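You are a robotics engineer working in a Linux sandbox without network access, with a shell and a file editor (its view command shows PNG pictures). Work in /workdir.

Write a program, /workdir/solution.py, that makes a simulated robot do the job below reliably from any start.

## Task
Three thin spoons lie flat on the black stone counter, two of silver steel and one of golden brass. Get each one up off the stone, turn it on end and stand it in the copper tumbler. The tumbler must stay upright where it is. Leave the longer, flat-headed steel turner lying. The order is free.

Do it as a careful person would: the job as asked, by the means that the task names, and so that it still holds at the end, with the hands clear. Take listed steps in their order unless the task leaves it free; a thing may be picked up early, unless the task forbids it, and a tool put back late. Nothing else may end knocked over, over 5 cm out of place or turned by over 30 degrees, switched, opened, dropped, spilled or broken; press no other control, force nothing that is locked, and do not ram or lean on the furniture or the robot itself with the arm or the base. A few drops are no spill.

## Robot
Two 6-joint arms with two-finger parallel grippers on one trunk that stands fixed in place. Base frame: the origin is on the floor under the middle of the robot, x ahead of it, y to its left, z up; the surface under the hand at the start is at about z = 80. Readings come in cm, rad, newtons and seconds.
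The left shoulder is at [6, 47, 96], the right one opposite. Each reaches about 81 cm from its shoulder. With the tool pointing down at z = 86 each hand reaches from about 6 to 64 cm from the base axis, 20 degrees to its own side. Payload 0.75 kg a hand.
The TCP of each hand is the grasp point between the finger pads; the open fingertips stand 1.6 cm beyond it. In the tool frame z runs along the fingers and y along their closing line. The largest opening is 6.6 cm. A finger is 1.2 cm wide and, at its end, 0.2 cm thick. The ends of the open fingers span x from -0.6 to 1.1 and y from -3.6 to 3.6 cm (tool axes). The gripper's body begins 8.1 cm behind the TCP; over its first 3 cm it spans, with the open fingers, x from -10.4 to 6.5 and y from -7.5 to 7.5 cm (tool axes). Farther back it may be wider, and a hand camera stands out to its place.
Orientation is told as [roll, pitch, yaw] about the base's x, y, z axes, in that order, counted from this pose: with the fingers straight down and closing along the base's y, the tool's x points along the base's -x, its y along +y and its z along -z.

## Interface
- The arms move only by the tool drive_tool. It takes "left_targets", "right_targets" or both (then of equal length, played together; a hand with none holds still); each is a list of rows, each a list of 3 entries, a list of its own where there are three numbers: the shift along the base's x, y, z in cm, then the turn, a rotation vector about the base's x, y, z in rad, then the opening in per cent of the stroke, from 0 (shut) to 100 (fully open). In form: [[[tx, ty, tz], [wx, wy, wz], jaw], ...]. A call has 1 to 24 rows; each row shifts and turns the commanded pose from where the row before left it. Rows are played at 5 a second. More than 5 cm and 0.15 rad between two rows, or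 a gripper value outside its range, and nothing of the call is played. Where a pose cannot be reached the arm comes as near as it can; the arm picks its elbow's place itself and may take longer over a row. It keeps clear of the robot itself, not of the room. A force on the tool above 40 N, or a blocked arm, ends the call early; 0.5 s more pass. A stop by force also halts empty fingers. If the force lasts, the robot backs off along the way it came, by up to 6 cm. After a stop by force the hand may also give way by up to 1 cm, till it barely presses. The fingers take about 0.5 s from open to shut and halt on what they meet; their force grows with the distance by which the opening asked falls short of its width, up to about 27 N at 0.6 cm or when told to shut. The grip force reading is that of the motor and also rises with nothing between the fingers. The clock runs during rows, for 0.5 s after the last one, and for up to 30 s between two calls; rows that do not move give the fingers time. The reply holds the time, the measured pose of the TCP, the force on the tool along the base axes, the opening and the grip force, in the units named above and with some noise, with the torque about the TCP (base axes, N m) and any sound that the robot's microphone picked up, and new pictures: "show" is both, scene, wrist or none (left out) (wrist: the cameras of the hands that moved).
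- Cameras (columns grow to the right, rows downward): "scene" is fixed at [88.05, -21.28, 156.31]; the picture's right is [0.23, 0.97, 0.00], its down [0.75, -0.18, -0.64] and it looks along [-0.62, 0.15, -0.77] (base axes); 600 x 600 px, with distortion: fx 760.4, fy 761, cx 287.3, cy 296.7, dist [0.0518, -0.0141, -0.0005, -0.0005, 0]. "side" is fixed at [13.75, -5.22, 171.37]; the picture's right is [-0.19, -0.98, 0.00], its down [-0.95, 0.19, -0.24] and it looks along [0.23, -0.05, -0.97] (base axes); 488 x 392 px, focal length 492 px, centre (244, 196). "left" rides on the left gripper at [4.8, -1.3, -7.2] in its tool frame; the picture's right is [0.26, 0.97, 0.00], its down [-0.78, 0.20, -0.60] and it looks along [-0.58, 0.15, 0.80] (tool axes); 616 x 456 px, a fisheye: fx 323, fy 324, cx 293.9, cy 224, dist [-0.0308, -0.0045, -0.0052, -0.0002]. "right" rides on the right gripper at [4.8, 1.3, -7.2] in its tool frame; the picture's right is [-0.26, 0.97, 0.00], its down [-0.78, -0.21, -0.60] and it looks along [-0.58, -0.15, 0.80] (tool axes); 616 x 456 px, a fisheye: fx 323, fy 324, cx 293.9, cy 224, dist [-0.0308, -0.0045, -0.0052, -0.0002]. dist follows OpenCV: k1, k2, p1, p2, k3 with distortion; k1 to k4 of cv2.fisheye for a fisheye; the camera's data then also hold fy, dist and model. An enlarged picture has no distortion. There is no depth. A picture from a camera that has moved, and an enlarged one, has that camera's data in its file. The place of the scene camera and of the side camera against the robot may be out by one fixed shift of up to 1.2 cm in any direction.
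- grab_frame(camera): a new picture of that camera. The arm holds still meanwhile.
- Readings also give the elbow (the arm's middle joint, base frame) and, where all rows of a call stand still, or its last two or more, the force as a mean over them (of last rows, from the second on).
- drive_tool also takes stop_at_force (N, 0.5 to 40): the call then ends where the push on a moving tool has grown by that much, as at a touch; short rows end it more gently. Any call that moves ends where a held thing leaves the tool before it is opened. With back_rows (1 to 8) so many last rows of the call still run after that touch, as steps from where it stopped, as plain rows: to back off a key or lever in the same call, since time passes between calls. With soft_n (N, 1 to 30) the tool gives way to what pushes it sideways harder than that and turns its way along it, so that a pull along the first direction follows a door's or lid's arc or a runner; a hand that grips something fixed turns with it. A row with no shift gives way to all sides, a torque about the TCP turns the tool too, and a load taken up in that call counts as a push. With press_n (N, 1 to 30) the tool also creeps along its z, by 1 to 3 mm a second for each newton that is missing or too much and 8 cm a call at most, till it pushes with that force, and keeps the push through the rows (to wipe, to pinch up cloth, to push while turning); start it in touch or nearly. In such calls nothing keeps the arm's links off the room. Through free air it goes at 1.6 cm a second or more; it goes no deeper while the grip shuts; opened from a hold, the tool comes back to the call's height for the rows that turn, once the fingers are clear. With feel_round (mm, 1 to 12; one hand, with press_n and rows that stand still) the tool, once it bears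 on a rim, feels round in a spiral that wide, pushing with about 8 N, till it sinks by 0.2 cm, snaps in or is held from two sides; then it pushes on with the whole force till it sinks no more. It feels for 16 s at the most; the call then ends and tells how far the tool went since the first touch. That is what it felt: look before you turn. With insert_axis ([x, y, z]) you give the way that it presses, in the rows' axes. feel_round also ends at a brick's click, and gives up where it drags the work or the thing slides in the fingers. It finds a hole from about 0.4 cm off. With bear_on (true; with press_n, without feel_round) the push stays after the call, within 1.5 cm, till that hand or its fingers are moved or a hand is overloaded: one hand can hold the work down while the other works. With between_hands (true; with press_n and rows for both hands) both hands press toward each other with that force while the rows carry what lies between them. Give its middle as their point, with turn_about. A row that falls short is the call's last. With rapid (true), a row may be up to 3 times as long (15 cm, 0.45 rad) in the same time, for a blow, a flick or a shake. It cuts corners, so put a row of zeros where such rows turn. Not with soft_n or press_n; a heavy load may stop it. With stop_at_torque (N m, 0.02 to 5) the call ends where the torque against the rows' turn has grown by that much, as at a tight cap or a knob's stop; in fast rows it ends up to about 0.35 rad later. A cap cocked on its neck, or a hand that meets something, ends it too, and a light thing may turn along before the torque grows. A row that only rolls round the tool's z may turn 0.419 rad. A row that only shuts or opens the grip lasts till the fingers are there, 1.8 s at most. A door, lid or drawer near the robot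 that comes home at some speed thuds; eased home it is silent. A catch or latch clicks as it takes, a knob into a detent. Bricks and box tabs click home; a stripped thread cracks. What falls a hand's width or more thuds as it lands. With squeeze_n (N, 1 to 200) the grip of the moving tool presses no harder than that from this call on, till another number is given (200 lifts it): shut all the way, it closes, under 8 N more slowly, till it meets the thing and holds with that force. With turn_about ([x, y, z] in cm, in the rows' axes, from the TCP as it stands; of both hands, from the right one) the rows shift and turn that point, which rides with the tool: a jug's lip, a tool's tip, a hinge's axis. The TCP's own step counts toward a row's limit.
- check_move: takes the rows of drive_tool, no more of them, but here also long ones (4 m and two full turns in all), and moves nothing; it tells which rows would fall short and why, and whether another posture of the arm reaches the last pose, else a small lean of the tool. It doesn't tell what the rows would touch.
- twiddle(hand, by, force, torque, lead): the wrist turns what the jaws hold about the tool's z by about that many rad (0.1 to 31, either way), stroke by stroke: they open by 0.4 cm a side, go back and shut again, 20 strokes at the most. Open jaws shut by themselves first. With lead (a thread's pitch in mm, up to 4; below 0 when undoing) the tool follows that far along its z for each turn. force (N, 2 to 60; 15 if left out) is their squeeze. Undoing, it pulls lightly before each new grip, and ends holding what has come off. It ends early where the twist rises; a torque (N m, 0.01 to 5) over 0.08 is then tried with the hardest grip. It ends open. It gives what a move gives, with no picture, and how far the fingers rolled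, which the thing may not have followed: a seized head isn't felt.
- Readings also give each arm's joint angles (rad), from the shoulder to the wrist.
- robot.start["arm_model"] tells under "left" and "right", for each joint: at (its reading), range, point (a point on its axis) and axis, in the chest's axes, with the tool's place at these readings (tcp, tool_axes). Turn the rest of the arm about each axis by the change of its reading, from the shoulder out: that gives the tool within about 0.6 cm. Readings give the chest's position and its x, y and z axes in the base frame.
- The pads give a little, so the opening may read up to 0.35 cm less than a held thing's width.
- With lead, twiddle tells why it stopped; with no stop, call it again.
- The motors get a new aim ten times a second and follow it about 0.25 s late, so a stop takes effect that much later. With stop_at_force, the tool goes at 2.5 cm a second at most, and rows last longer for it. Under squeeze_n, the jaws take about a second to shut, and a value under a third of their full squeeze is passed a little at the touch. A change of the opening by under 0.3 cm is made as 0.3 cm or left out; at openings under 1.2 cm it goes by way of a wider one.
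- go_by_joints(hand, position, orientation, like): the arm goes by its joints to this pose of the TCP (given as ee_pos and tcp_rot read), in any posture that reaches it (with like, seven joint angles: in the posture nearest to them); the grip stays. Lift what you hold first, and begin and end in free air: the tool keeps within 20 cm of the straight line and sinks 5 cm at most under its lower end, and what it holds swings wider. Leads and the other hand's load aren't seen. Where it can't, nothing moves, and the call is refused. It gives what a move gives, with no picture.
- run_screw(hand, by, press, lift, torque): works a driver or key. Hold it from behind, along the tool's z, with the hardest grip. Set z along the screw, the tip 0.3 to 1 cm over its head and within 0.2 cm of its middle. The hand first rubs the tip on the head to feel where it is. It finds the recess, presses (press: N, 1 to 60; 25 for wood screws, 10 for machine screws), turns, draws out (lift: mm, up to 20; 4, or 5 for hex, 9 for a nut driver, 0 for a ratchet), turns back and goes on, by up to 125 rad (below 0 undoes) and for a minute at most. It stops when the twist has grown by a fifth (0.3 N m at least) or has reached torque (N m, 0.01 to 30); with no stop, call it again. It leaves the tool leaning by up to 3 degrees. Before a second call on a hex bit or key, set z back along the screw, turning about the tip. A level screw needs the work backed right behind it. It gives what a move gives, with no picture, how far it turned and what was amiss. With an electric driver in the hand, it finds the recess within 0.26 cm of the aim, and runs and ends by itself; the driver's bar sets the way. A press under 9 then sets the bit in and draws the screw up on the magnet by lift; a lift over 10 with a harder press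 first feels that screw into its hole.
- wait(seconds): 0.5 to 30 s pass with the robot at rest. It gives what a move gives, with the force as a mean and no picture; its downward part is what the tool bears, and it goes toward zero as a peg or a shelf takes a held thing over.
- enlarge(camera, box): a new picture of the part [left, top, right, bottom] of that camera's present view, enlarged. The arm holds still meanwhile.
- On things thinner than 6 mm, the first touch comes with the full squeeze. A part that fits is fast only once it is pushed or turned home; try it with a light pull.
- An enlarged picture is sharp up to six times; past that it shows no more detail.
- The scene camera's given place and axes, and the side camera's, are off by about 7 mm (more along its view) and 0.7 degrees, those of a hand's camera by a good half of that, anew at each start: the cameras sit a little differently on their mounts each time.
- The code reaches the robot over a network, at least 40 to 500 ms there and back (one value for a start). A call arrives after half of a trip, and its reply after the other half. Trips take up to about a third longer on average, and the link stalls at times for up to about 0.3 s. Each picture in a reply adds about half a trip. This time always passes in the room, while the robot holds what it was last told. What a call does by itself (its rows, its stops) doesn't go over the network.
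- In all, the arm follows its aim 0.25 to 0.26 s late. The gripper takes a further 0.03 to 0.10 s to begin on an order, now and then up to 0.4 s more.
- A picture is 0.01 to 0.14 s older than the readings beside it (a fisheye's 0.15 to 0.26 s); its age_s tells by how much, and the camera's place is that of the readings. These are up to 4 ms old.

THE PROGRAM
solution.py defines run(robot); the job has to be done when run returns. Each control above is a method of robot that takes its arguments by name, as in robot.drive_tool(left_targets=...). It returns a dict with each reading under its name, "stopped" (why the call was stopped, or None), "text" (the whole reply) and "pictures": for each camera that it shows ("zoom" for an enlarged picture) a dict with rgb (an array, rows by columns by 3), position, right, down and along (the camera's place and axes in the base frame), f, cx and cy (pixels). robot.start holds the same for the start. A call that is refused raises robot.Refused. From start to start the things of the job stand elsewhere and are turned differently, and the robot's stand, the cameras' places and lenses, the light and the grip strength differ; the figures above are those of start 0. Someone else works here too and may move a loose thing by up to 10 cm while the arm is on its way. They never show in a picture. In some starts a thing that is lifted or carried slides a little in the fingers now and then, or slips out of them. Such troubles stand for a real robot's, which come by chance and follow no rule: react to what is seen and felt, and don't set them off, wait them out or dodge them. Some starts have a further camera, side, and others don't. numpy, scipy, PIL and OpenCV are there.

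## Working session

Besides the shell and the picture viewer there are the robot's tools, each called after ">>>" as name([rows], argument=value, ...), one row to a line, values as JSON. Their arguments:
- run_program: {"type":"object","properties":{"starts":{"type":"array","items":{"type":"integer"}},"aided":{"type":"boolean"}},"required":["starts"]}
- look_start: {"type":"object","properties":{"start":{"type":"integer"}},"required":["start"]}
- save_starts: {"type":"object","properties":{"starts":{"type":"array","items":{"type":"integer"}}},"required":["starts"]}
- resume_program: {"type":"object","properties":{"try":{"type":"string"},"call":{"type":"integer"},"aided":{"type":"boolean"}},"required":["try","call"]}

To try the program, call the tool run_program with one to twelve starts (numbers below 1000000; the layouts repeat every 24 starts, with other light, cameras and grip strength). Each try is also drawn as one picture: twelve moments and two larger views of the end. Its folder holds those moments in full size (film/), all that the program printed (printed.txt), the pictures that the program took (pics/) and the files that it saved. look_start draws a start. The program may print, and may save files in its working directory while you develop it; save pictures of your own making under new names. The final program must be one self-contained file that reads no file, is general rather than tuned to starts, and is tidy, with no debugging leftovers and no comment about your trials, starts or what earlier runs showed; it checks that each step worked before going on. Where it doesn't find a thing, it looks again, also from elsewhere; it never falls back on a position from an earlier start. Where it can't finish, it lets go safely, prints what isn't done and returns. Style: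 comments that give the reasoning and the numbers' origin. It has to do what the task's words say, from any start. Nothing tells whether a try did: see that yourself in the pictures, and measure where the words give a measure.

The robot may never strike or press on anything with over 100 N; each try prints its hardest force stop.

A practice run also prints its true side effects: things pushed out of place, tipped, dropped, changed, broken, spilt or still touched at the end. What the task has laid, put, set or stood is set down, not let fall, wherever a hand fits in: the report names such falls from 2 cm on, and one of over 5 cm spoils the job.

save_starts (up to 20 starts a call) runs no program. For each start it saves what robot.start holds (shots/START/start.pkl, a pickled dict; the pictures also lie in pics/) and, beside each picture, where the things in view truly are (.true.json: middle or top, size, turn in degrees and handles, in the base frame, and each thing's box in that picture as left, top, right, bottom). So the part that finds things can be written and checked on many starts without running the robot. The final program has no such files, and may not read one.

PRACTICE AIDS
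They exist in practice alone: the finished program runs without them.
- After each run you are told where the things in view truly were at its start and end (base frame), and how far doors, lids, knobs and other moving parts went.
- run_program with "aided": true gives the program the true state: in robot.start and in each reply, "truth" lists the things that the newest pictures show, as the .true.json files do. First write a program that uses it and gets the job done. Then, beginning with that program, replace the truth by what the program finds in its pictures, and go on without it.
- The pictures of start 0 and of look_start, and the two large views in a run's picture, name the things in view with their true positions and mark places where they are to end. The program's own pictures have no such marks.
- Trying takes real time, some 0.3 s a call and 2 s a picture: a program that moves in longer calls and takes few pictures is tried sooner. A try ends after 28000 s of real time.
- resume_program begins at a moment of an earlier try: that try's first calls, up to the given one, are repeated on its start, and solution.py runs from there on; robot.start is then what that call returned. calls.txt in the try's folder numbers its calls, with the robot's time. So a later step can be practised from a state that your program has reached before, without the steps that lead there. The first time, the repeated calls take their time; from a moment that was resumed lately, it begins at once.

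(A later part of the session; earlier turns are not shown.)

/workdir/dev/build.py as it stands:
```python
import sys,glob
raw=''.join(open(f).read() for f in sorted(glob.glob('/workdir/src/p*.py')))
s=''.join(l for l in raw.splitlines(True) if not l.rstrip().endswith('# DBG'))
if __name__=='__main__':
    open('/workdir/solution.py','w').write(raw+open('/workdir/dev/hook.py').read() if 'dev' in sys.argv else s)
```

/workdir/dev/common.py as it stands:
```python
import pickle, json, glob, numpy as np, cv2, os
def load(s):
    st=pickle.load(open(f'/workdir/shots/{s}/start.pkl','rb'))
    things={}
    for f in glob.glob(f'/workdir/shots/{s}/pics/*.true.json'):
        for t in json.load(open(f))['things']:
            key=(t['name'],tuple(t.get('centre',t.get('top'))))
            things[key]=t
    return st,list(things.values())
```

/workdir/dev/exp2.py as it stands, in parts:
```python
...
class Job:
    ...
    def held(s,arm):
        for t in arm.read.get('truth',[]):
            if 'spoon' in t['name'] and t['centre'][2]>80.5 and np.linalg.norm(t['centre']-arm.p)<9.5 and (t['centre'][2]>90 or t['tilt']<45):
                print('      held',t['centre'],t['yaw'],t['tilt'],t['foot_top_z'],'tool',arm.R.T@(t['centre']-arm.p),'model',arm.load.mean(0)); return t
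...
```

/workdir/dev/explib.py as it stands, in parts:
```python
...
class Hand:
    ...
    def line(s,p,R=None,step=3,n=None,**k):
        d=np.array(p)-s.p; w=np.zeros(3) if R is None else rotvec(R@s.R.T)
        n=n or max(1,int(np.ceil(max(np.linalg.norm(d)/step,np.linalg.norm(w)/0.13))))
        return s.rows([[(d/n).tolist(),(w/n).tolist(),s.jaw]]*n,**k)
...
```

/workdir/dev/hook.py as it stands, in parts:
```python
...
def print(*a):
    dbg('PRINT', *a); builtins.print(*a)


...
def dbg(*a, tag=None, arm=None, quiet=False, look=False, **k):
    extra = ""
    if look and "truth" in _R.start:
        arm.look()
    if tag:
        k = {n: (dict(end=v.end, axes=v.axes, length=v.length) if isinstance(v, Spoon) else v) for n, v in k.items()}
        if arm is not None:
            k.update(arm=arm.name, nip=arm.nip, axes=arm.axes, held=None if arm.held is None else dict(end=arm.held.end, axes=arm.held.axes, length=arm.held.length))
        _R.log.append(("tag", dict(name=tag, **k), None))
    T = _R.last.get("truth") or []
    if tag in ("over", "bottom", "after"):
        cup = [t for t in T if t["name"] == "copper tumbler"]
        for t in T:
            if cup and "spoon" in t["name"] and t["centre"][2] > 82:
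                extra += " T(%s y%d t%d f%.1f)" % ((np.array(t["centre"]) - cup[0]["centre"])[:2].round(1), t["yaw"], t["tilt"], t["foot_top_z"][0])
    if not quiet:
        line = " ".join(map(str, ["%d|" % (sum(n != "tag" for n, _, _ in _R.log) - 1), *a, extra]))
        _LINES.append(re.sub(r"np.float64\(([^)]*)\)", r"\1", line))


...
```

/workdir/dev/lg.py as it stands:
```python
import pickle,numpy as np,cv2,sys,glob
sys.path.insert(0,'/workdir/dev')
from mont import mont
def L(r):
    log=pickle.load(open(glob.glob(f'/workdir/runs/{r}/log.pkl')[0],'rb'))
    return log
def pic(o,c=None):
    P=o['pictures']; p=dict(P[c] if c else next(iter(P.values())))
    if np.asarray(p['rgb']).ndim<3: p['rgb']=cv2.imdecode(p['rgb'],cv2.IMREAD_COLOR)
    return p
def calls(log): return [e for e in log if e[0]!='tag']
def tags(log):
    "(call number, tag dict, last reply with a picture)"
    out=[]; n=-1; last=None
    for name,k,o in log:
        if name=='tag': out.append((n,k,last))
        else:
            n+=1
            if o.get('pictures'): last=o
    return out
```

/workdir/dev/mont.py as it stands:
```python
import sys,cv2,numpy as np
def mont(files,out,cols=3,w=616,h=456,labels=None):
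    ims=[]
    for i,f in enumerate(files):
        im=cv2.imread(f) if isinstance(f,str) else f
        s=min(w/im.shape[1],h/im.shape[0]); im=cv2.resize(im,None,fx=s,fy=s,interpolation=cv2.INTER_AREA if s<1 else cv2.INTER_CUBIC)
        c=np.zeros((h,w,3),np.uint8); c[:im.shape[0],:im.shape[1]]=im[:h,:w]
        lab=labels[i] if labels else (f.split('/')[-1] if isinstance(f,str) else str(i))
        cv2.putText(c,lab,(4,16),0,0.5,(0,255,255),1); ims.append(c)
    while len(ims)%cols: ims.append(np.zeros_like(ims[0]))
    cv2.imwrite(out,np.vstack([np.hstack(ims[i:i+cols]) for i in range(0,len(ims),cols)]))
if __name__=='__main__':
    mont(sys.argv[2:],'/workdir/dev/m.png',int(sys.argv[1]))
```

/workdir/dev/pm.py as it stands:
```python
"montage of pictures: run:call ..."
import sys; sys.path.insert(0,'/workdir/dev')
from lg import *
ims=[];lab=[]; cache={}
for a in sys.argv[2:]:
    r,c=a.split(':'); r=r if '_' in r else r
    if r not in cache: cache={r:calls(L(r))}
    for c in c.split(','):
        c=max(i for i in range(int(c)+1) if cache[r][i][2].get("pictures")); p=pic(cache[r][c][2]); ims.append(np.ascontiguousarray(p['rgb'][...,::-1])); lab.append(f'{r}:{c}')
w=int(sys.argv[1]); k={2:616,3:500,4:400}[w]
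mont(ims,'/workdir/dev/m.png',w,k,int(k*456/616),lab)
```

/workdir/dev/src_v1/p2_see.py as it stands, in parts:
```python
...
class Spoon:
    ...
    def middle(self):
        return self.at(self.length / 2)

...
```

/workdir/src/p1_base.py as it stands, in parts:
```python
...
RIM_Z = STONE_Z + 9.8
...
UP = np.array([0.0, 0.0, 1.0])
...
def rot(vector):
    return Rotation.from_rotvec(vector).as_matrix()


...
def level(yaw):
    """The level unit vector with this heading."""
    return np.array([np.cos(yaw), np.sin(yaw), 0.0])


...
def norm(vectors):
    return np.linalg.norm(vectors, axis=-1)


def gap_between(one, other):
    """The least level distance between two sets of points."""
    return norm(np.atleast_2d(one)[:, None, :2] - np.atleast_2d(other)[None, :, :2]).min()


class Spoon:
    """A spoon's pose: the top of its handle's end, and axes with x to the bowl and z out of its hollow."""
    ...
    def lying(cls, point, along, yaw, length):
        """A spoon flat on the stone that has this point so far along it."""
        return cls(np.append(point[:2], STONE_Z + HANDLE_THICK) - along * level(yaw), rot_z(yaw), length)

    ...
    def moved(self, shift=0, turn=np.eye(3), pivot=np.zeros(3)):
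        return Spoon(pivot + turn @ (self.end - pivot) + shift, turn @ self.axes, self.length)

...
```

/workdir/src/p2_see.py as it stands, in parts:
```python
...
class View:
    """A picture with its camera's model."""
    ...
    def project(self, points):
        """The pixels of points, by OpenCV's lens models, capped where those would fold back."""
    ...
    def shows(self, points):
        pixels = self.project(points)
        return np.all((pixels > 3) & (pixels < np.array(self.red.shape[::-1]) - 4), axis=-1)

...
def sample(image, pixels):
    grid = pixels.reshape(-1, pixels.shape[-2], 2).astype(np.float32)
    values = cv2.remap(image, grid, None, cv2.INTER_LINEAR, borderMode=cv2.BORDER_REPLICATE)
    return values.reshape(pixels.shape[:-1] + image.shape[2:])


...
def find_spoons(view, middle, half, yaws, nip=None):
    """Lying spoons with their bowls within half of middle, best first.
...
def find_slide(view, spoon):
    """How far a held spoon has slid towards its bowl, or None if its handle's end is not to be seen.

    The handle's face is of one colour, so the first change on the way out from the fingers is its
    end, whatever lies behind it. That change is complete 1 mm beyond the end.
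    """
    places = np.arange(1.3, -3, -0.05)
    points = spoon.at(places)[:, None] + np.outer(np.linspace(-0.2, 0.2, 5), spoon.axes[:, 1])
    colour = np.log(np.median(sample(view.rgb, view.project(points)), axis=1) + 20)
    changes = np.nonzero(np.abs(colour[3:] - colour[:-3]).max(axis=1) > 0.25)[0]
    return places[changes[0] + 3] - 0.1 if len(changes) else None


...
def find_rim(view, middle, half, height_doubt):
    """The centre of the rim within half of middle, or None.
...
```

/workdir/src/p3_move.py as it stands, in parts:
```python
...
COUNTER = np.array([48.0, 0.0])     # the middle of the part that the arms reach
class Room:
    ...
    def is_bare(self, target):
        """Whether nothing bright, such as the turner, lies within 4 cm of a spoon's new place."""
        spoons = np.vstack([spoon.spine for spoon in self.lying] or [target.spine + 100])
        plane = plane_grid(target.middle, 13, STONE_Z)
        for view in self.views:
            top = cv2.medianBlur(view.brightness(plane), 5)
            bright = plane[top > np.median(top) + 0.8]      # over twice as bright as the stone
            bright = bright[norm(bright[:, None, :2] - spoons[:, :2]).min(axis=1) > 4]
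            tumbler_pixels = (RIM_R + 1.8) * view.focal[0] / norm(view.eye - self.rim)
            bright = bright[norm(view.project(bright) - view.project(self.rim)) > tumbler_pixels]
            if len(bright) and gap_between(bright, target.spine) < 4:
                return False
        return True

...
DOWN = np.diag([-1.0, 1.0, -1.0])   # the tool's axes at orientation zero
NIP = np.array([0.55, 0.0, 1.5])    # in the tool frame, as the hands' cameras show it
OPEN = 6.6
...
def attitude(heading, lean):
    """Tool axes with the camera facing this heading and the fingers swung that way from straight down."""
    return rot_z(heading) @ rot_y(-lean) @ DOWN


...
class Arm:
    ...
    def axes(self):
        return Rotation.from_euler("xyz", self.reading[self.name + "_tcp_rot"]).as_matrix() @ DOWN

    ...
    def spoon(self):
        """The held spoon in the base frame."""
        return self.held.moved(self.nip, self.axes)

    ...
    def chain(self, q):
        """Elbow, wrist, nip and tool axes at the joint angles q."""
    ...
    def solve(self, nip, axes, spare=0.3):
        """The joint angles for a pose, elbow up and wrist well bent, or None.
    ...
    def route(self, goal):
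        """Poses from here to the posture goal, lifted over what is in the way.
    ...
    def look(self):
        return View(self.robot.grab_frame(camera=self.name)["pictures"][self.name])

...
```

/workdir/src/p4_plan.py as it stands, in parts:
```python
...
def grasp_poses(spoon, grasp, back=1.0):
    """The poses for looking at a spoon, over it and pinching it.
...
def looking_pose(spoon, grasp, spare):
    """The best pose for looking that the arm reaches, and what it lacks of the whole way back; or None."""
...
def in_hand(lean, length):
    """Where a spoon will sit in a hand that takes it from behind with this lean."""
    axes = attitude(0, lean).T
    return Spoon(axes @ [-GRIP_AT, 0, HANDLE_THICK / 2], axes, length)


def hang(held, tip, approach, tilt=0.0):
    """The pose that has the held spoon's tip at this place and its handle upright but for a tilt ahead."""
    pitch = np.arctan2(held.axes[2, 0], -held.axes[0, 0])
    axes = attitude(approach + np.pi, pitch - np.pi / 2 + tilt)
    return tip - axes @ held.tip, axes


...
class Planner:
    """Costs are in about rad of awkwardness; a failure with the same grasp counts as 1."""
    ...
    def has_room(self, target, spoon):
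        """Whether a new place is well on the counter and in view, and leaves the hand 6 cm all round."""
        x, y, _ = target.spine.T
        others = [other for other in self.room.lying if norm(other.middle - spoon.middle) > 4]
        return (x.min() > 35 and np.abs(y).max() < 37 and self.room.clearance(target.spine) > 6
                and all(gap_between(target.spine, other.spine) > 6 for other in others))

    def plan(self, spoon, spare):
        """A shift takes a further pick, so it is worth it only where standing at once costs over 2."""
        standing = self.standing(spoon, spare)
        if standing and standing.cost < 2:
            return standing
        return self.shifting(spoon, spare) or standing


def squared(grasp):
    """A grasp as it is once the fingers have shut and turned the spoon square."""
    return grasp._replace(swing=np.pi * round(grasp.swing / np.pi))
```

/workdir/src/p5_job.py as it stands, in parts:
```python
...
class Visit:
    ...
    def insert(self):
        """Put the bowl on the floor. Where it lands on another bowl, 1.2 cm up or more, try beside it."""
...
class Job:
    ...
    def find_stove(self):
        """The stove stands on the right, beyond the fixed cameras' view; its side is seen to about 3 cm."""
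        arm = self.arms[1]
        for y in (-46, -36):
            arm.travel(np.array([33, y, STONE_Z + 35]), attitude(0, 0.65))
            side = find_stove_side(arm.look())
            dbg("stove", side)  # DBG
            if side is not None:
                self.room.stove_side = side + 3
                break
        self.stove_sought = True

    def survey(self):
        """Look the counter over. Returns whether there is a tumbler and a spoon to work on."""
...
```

```bash
cd /workdir && python3 - <<'E'
import re
p='src/p3_move.py'; s=open(p).read()
s=s.replace("np.vstack([spoon.spine for spoon in self.lying] or [target.spine + 100])","np.vstack([spoon.spine for spoon in self.lying])")
open(p,'w').write(s)
p='src/p5_job.py'; s=open(p).read()
s=s.replace("""        arm = self.arms[1]
        for y in (-46, -36):""","""        arm, self.stove_sought = self.arms[1], True
        for y in (-46, -36):""").replace("""                break
        self.stove_sought = True
""","""                break
""")
open(p,'w').write(s)
p='dev/hook.py'; s=open(p).read()
s=s.replace('("over", "bottom", "after")','("centred", "bottom", "after")')
open(p,'w').write(s)
E
cat > dev/t_slide.py <<'E'
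import sys,os; sys.path.insert(0,'/workdir/dev')
from lg import *
from build import s as SRC
exec(SRC)
A=[]
for r in sorted(sum((glob.glob('runs/'+a+'*') for a in sys.argv[1:]),[])):
    r=os.path.basename(r); log=L(r); T=tags(log); out=[]
    for j,(n,k,o) in enumerate(T):
        if k['name']=='over' and T[j+1][1]['name']!='over' or k['name']=='bottom':
            h=Spoon(**k['held']).moved(k['nip'],k['axes']); v=View(pic(o))
            s=find_slide(v,h); out.append('%s%d %s'%(k['name'][0],n,s if s is None else round(s,2))); A.append(s or 0)
    print(r,' '.join(out))
print(np.median(A))
E
python3 dev/t_slide.py 008
cat > dev/t_plan.py <<'E'
import sys,time; sys.path.insert(0,'dev')
from common import load
from build import s as SRC
exec(SRC)
np.set_printoptions(precision=1,suppress=True,linewidth=200)
STOVE={0:-53,3:-48,9:-58,10:-53,12:-48,18:-48,21:-33,19:-48,20:-58,22:-58}
class Fake:
    def __init__(s,st): s.start=st
def setq(arm,q):
    _,_,nip,R=arm.chain(q); o=dict(arm.reading); qq=np.zeros(7); qq[arm.real]=q
    o[arm.name+'_joint angles']=qq; o[arm.name+'_ee_pos']=nip-R@NIP; o[arm.name+'_tcp_rot']=Rotation.from_matrix(R@DOWN).as_euler('xyz'); arm.reading=o
def go(arm,nip,R):
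    q=arm.solve(nip,R,.15); P=arm.route(q); setq(arm,q)
    c=np.array([p+r@(arm.held.middle if arm.held is not None else np.zeros(3)) for p,r in P]); return c
def sim(j,sp,depth=0):
    t0=time.time(); pl=Planner(j.arms,j.room); p=pl.plan(sp,1.5) or pl.plan(sp,.4); room=j.room
    if p is None: return 'NOPLAN'
    g=p.grasp; arm=g.arm; out='%s%d c%.1f'%(arm.name[0],round(np.degrees(g.lean)),p.cost)
    try:
        arm.held=None; arm.jaw=OPEN; home=(arm.shoulder+[20,0,12],attitude(0,0)); setq(arm,arm.solve(*home))
        if p.target is None: go(arm,*hang(in_hand(g.lean,sp.length),room.rim+10*UP,p.approach)); setq(arm,arm.solve(*hang(in_hand(g.lean,sp.length),room.rim+2*UP,p.approach)))
        go(arm,*looking_pose(sp,g,.3)[0]); setq(arm,arm.solve(*grasp_poses(sp,g)[1])); arm.jaw=0
        if p.target is not None:
            h=in_hand(g.lean,sp.length); arm.held=h.moved(0,rot(squared(g).swing*h.axes[:,2]))
            C=go(arm,*grasp_poses(p.target,squared(g))[1]); arm.held=None; arm.jaw=OPEN; go(arm,*home)
            room.lying=[s for s in room.lying if s is not sp]+[p.target]
            return 'SHIFT(%s sw%.1f)>'%(out,g.swing)+(sim(j,p.target,1) if not depth else '??')
        arm.held=in_hand(g.lean,sp.length); C=go(arm,*hang(arm.held,room.rim+5*UP-level(p.approach),p.approach)); arm.held=None; arm.jaw=OPEN; go(arm,*home)
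        if room.lean_to is None: room.lean_to=p.approach
        room.lying=[s for s in room.lying if s is not sp]; room.stood+=1
        return out+' a%d'%(round(np.degrees(p.approach)))
    except Trouble as e: return out+' TROUBLE '+str(e)
if __name__=='__main__':
  for n in range(int(sys.argv[1]),int(sys.argv[2])):
    st,T=load(n); j=Job(Fake(st)); j.room.rim_is_rough=len(sys.argv)>3
    j.room.rim=np.array([t for t in T if t['name']=='copper tumbler'][0]['centre'][:2]+[RIM_Z])
    j.room.lying=[Spoon.lying(np.array(t['centre']),(t['size'][0]+.55)/2,np.radians(t['yaw']),t['size'][0]+.55) for t in T if 'spoon' in t['name']]
    print(n,' | '.join(sim(j,sp) for sp in sorted(j.room.lying,key=lambda s:gap_between(s.spine,j.room.rim))),flush=True)
E
(python3 dev/t_plan.py 0 12 > /tmp/a.txt 2>&1 & python3 dev/t_plan.py 12 24 > /tmp/b.txt 2>&1; wait); cat /tmp/a.txt /tmp/b.txt
```

```text
008_start1 o52 -0.1 b58 -0.1 o142 0.1 b148 -0.0 o254 -0.0 o343 -0.0 b349 -0.0
008_start12 o29 -0.0 b35 -0.0 o69 -0.15 b75 -0.2 o133 -0.0 b139 -0.0
008_start13 o52 0.05 b58 0.1 o91 -0.05 b97 -0.1 o132 0.1 b138 0.1
008_start14 o28 0.1 b34 0.1 o95 0.1 b101 0.05 o166 -0.05 b173 -2.0
008_start16 o174 -0.2 b180 -1.0 o239 -0.3 b245 -0.3 o277 -0.25 b283 -0.3
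008_start17 o54 -0.0 b60 -0.0 o91 -0.05 b97 -0.05 o209 -0.0 b215 -0.0
008_start21 o60 -0.05 b66 -0.0 o130 -0.0 b136 -0.0 o171 -0.0 b177 -0.0
008_start22 o91 -0.05 b97 -0.1 o131 -0.35 b137 -0.35 o172 0.1 b178 0.05
008_start3 o30 0.05 b36 0.05 o89 0.05 b95 0.05 o155 -0.15 b161 -0.1
008_start5 o56 -0.0 b62 -0.0 o96 0.1 b102 -0.0 o135 -0.05 b141 -0.05
008_start8 o57 -0.0 b63 -0.05 o96 0.1 b102 0.1 o160 0.05 b166 0.1
008_start9 o28 -0.0 b34 -0.0 o104 -0.05 b110 -0.15 o193 -0.6 b199 -0.7
-1.0269562977782698e-15
0 r10 c0.9 a0 | r20 c0.0 a0 | SHIFT(l15 c1.1 sw3.1)>r20 c0.0 a0
1 SHIFT(l15 c0.8 sw3.1)>r20 c0.1 a0 | l20 c0.0 a0 | SHIFT(r0 c0.8 sw3.1)>r20 c0.0 a0
2 r20 c0.1 a0 | l20 c0.3 a-10 | l10 c0.7 a-10
3 l20 c0.0 a0 | SHIFT(l15 c0.4 sw3.1)>l20 c0.0 a0 | SHIFT(r15 c0.6 sw3.1)>r20 c0.6 a20
4 SHIFT(r0 c0.6 sw0.0)>r20 c0.0 a0 | l20 c0.0 a0 | l10 c0.9 a0
5 r20 c0.0 a0 | SHIFT(l15 c0.2 sw3.1)>l20 c0.0 a0 | l10 c0.9 a0
6 r20 c0.6 a0 | SHIFT(l15 c0.3 sw3.1)>l20 c0.0 a0 | l10 c0.5 a0
7 SHIFT(r15 c0.4 sw3.1)>r20 c0.2 a0 | l20 c0.4 a-20 | l20 c0.5 a-20
8 SHIFT(r15 c0.5 sw3.1)>l20 c0.0 a0 | l20 c0.0 a0 | l20 c0.0 a0
9 NOPLAN | SHIFT(l15 c0.6 sw3.1)>r20 c0.0 a0 | l10 c1.5 a-40
10 SHIFT(r15 c1.3 sw3.1)>r20 c0.1 a0 | l20 c0.0 a0 | l20 c0.0 a0
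11 l20 c0.5 a0 | l20 c0.0 a0 | SHIFT(r15 c0.6 sw3.1)>r20 c0.5 a10
12 l20 c0.0 a0 | SHIFT(r40 c1.3 sw3.1)>r20 c0.3 a0 | SHIFT(l30 c1.1 sw3.1)>l20 c0.0 a0
13 SHIFT(l15 c0.4 sw3.1)>l20 c0.0 a0 | SHIFT(r15 c1.0 sw3.1)>r20 c0.2 a0 | l20 c0.0 a0
14 l20 c0.6 a0 | SHIFT(l15 c1.0 sw3.1)>l20 c0.0 a0 | SHIFT(r0 c0.9 sw3.1)>r20 c0.0 a0
15 l20 c0.0 a0 | SHIFT(r15 c0.8 sw3.1)>l20 c0.0 a0 | l10 c0.6 a0
16 SHIFT(l15 c0.9 sw3.1)>l20 c0.3 a-10 | SHIFT(l15 c0.6 sw3.1)>l10 c0.6 a-10 | NOPLAN
17 SHIFT(l15 c0.3 sw0.0)>l20 c0.2 a-10 | r20 c0.4 a-10 | SHIFT(l0 c0.9 sw0.0)>l20 c0.1 a-10
18 r20 c0.0 a0 | SHIFT(l15 c0.9 sw0.0)>r30 c0.2 a0 | r20 c0.0 a0
19 l20 c0.0 a0 | SHIFT(r15 c1.0 sw0.0)>l20 c0.0 a0 | l20 c0.2 a0
20 SHIFT(l15 c0.7 sw3.1)>l20 c0.1 a0 | l20 c0.4 a0 | r20 c0.0 a0
21 SHIFT(r30 c0.9 sw3.1)>r20 c0.2 a0 | SHIFT(l30 c1.7 sw2.8)>l20 c0.2 a-10 | l20 c0.9 a-10
22 SHIFT(l30 c1.4 sw3.4)>l20 c0.0 a0 | r10 c0.9 a0 | l20 c0.5 a0
23 r20 c0.5 a20 | l10 c0.9 a20 | l20 c0.0 a20
```

```bash
cd /workdir && sed -i 's/end, whatever lies behind it. That change is complete 1 mm beyond the end./end, whatever lies behind it. The blur makes that change begin 1 mm early./' src/p2_see.py && cat > dev/t_turner.py <<'E'
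import sys,os; sys.path.insert(0,'/workdir/dev')
from lg import *
from build import s as SRC
exec(SRC)
np.set_printoptions(precision=2,suppress=True,linewidth=200)
tur=[];false=[];good=[];missed=[];norim=[];rimerr=[]
for r in sorted(glob.glob('runs/'+sys.argv[1]+'*'))[int(sys.argv[2])::2]:
    r=os.path.basename(r); log=L(r); C=calls(log)
    T0=C[0][2]['truth']; cup=[t for t in T0 if t['name']=='copper tumbler'][0]['centre']
    idx=[i for i,(n,k,o) in enumerate(C) if n=='grab_frame' and k['camera'] in('scene','side')]
    for i in idx[:2]+idx[-4:]:
        o=C[i][2]; v=View(pic(o)); T=o['truth']; cam=C[i][1]['camera']
        rim=find_rim(v,COUNTER,42,0.01)
        if rim is None: norim.append((r[9:],i,cam))
        else: rimerr.append(gap_between(rim,cup))
        for sp,m,sd in find_spoons(v,COUNTER,56,np.radians(np.arange(0,360,4))):
            if not(22<sp.middle[0]<80 and abs(sp.middle[1])<55): continue
            d=[(norm((np.array(t['centre'])-sp.middle)[:2]),t['name']) for t in T if 'centre' in t and ('spoon' in t['name'] or 'turner' in t['name']) and t['centre'][2]<81]
            d=min(d,default=(99,''))
            if 'spoon' in d[1] and d[0]<4: good.append(m)
            elif 'turner' in d[1] and d[0]<9: tur.append((round(m,2),round(sd,2),r[9:],i,cam))
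            elif sd>.75: false.append((round(m,2),round(sd,2),r[9:],i,cam,sp.middle[:2].round().tolist(),round(d[0])))
f=lambda L:str(L).replace('np.float64','')
print('turner',f(sorted(tur)[::-1][:5])); print('false',f(sorted(false)[::-1][:6])); print('good',np.sort(good)[:20]); print('norim',norim,'rimerr',np.sort(rimerr)[-5:])
E
(python3 dev/t_turner.py 008 0 > /tmp/a.txt 2>&1 & python3 dev/t_turner.py 008 1 > /tmp/b.txt 2>&1; wait); cat /tmp/a.txt /tmp/b.txt
```

```text
turner []
false [((0.34), (0.94), '8', 173, 'scene', [73.0, 45.0], 99), ((0.31), (0.78), '3', 170, 'scene', [67.0, 50.0], 99), ((0.3), (0.78), '3', 3, 'scene', [67.0, 50.0], 29), ((0.16), (0.88), '3', 126, 'scene', [76.0, 35.0], 55), ((0.13), (0.91), '3', 170, 'scene', [76.0, 35.0], 99), ((0.07), (0.91), '3', 170, 'scene', [80.0, 38.0], 99)]
good [0.02 0.03 0.07 0.08 0.12 0.2  0.24 0.8  0.8  0.9  0.95 0.97 0.97 0.97 1.   1.   1.   1.   1.   1.  ]
norim [] rimerr [1.85 1.88 2.46 2.57 2.58]
turner []
false [((0.41), (1.0), '14', 181, 'scene', [54.0, 41.0], 99), ((0.32), (1.0), '14', 3, 'scene', [61.0, 41.0], 30), ((0.29), (1.0), '14', 137, 'scene', [63.0, 41.0], 71), ((0.28), (1.0), '14', 137, 'scene', [60.0, 41.0], 70), ((0.25), (1.0), '14', 137, 'scene', [55.0, 41.0], 68), ((0.24), (1.0), '9', 206, 'scene', [73.0, 46.0], 99)]
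good [0.04 0.04 0.05 0.06 0.08 0.11 0.18 0.22 0.25 0.91 0.91 0.91 0.94 0.94 0.97 0.97 0.97 1.   1.   1.  ]
norim [] rimerr [1.83 1.83 1.85 1.85 1.86]
```

```bash
cd /workdir && python3 dev/pm.py 3 008_start14:3,4,13 008_start3:3,4 008_start9:3
```

```text
(no output)
```

View /workdir/dev/m.png

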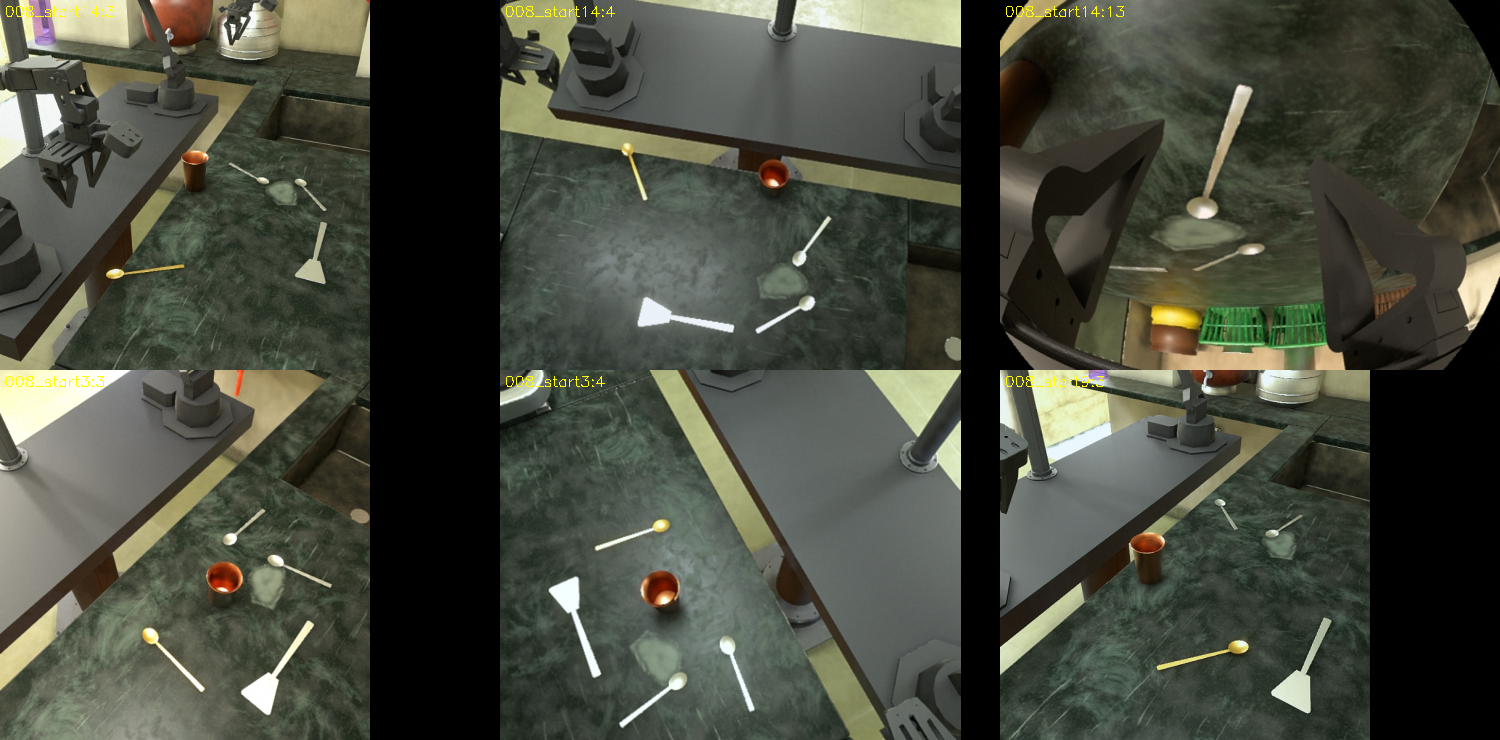

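```bash
cd /workdir && cat > dev/t_top.py <<'E'
import sys,os; sys.path.insert(0,'/workdir/dev')
from common import load
from lg import *
from build import s as SRC
exec(SRC)
ims=[];lab=[]
for n in range(24):
    best=None
    for m in (n,n+24):
        if m>39: continue
        st,T=load(m)
        for c in ('scene','side'):
            if c in st['pictures']:
                v=View(st['pictures'][c]); x,y=np.meshgrid(np.arange(15,80,.4),np.arange(0,65,.4),indexing='ij'); P=np.stack([x,y,0*x+80],-1)
                sh=v.shows(P); im=sample(v.rgb,v.project(P))*sh[...,None]
                sc=sh[50:,70:130].mean()
                if best is None or sc>best[0]: best=(sc,im)
    im=np.ascontiguousarray(np.clip(best[1]*1.5,0,255).astype(np.uint8)[...,::-1])
    for yy in (20,30,40,50): cv2.line(im,(int(yy/.4),0),(int(yy/.4),12),(0,0,255),1); cv2.line(im,(int(yy/.4),150),(int(yy/.4),162),(0,0,255),1)
    ims.append(im); lab.append(str(n))
mont(ims,'dev/m.png',6,240,240,lab)
E
python3 dev/t_top.py
```

```text
(no output)
```

View /workdir/dev/m.png

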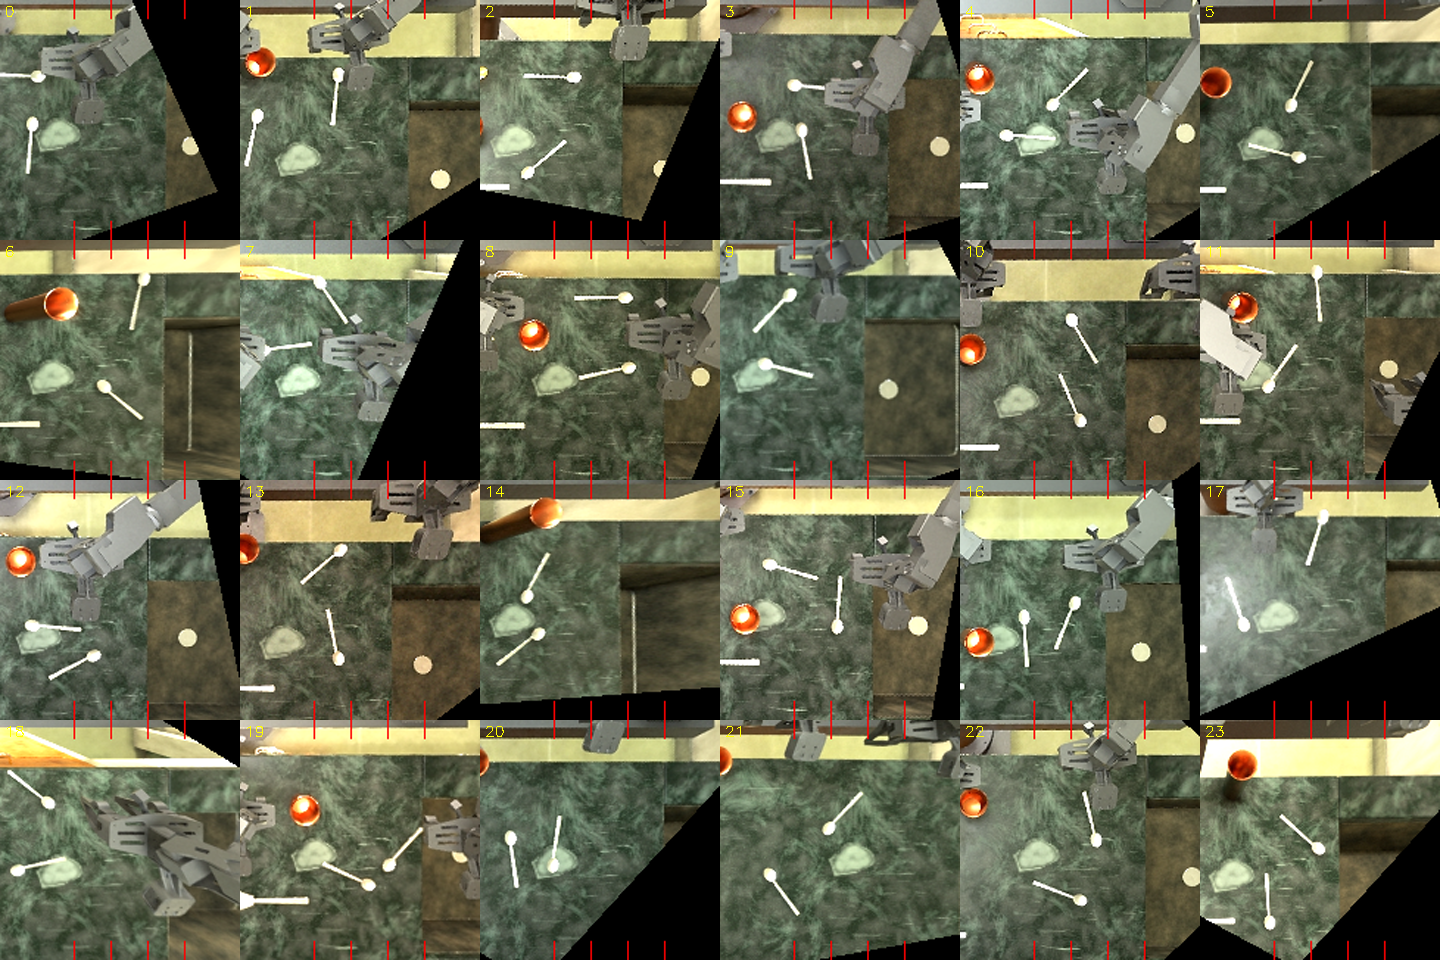

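```bash
cd /workdir && python3 - <<'E'
p='src/p4_plan.py'; s=open(p).read()
s=s.replace('''        """Whether a new place is well on the counter and in view, and leaves the hand 6 cm all round."""''','''        """Whether a new place is short of the counter's edge and the sink, and leaves the hand 6 cm all round."""''').replace("np.abs(y).max() < 37","np.abs(y).max() < 35")
open(p,'w').write(s)
E
cat > dev/lint.py <<'E'
import ast,builtins,symtable,sys
src=open('/workdir/solution.py').read(); top=symtable.symtable(src,'s','exec')
G={s.get_name() for s in top.get_symbols() if s.is_assigned() or s.is_imported() or s.is_namespace()}
used=set()
def walk(t):
    for s in t.get_symbols():
        if s.is_global() and s.is_referenced():
            used.add(s.get_name())
            if s.get_name() not in G and not hasattr(builtins,s.get_name()): print('undefined',s.get_name(),'in',t.get_name())
        if t.get_type()=='function' and s.is_local() and not s.is_referenced() and not s.get_name().startswith(('_','.')) and not any(s.get_name() in c.get_identifiers() for c in t.get_children()): print('unused local',s.get_name(),'in',t.get_name())
    for c in t.get_children(): walk(c)
walk(top); print('unused globals',G-used)
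T=ast.parse(src); attrs={n.attr for n in ast.walk(T) if isinstance(n,ast.Attribute) and isinstance(n.ctx,ast.Load)}
meth={f.name for c in ast.walk(T) if isinstance(c,ast.ClassDef) for f in c.body if isinstance(f,ast.FunctionDef)}
st={n.attr for n in ast.walk(T) if isinstance(n,ast.Attribute) and isinstance(n.ctx,ast.Store)}
print('unused members',(meth|st)-attrs-{'__init__'})
import numpy as np,cv2
print('unknown attrs',sorted(a for a in attrs-meth-st if not any(hasattr(o,a) for o in (np,cv2,np.zeros(1),[],{},np.linalg))))
print('long',[i+1 for i,l in enumerate(src.splitlines()) if len(l)>120])
E
python3 dev/build.py && python3 dev/lint.py; sed -i 's/j.room.rim_is_rough=len(sys.argv)>3/j.room.rim_is_rough=len(sys.argv)>3; j.room.stove_side=STOVE.get(n,-45)+5/' dev/t_plan.py; (python3 dev/t_plan.py 0 12 r > /tmp/a.txt 2>&1 & python3 dev/t_plan.py 12 24 r > /tmp/b.txt 2>&1; wait); cat /tmp/a.txt /tmp/b.txt | grep -E "NOPLAN|TROUBLE|\?\?|Error|a-?[3-9]0|a-?1[0-9]0"; python3 dev/build.py dev
```

```text
unused local spoon in failed_on
unused local jaw in hand_hull
unused local lean in approach
unused local spoon in has_room
unused globals {'run'}
unused members set()
unknown attrs ['BOWL', 'END', 'Refused', 'SIDES', '_replace', 'along', 'as_matrix', 'as_rotvec', 'cost', 'drive_tool', 'from_euler', 'from_matrix', 'from_rotvec', 'grab_frame', 'grasp', 'lean', 'match', 'start', 'swing', 'target']
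long []
7 r20 c0.0 a0 | l20 c0.4 a-20 | l20 c0.5 a-30
16 SHIFT(l15 c0.9 sw3.1)>l20 c0.3 a-10 | SHIFT(l15 c0.6 sw3.1)>l10 c0.6 a-10 | NOPLAN
```

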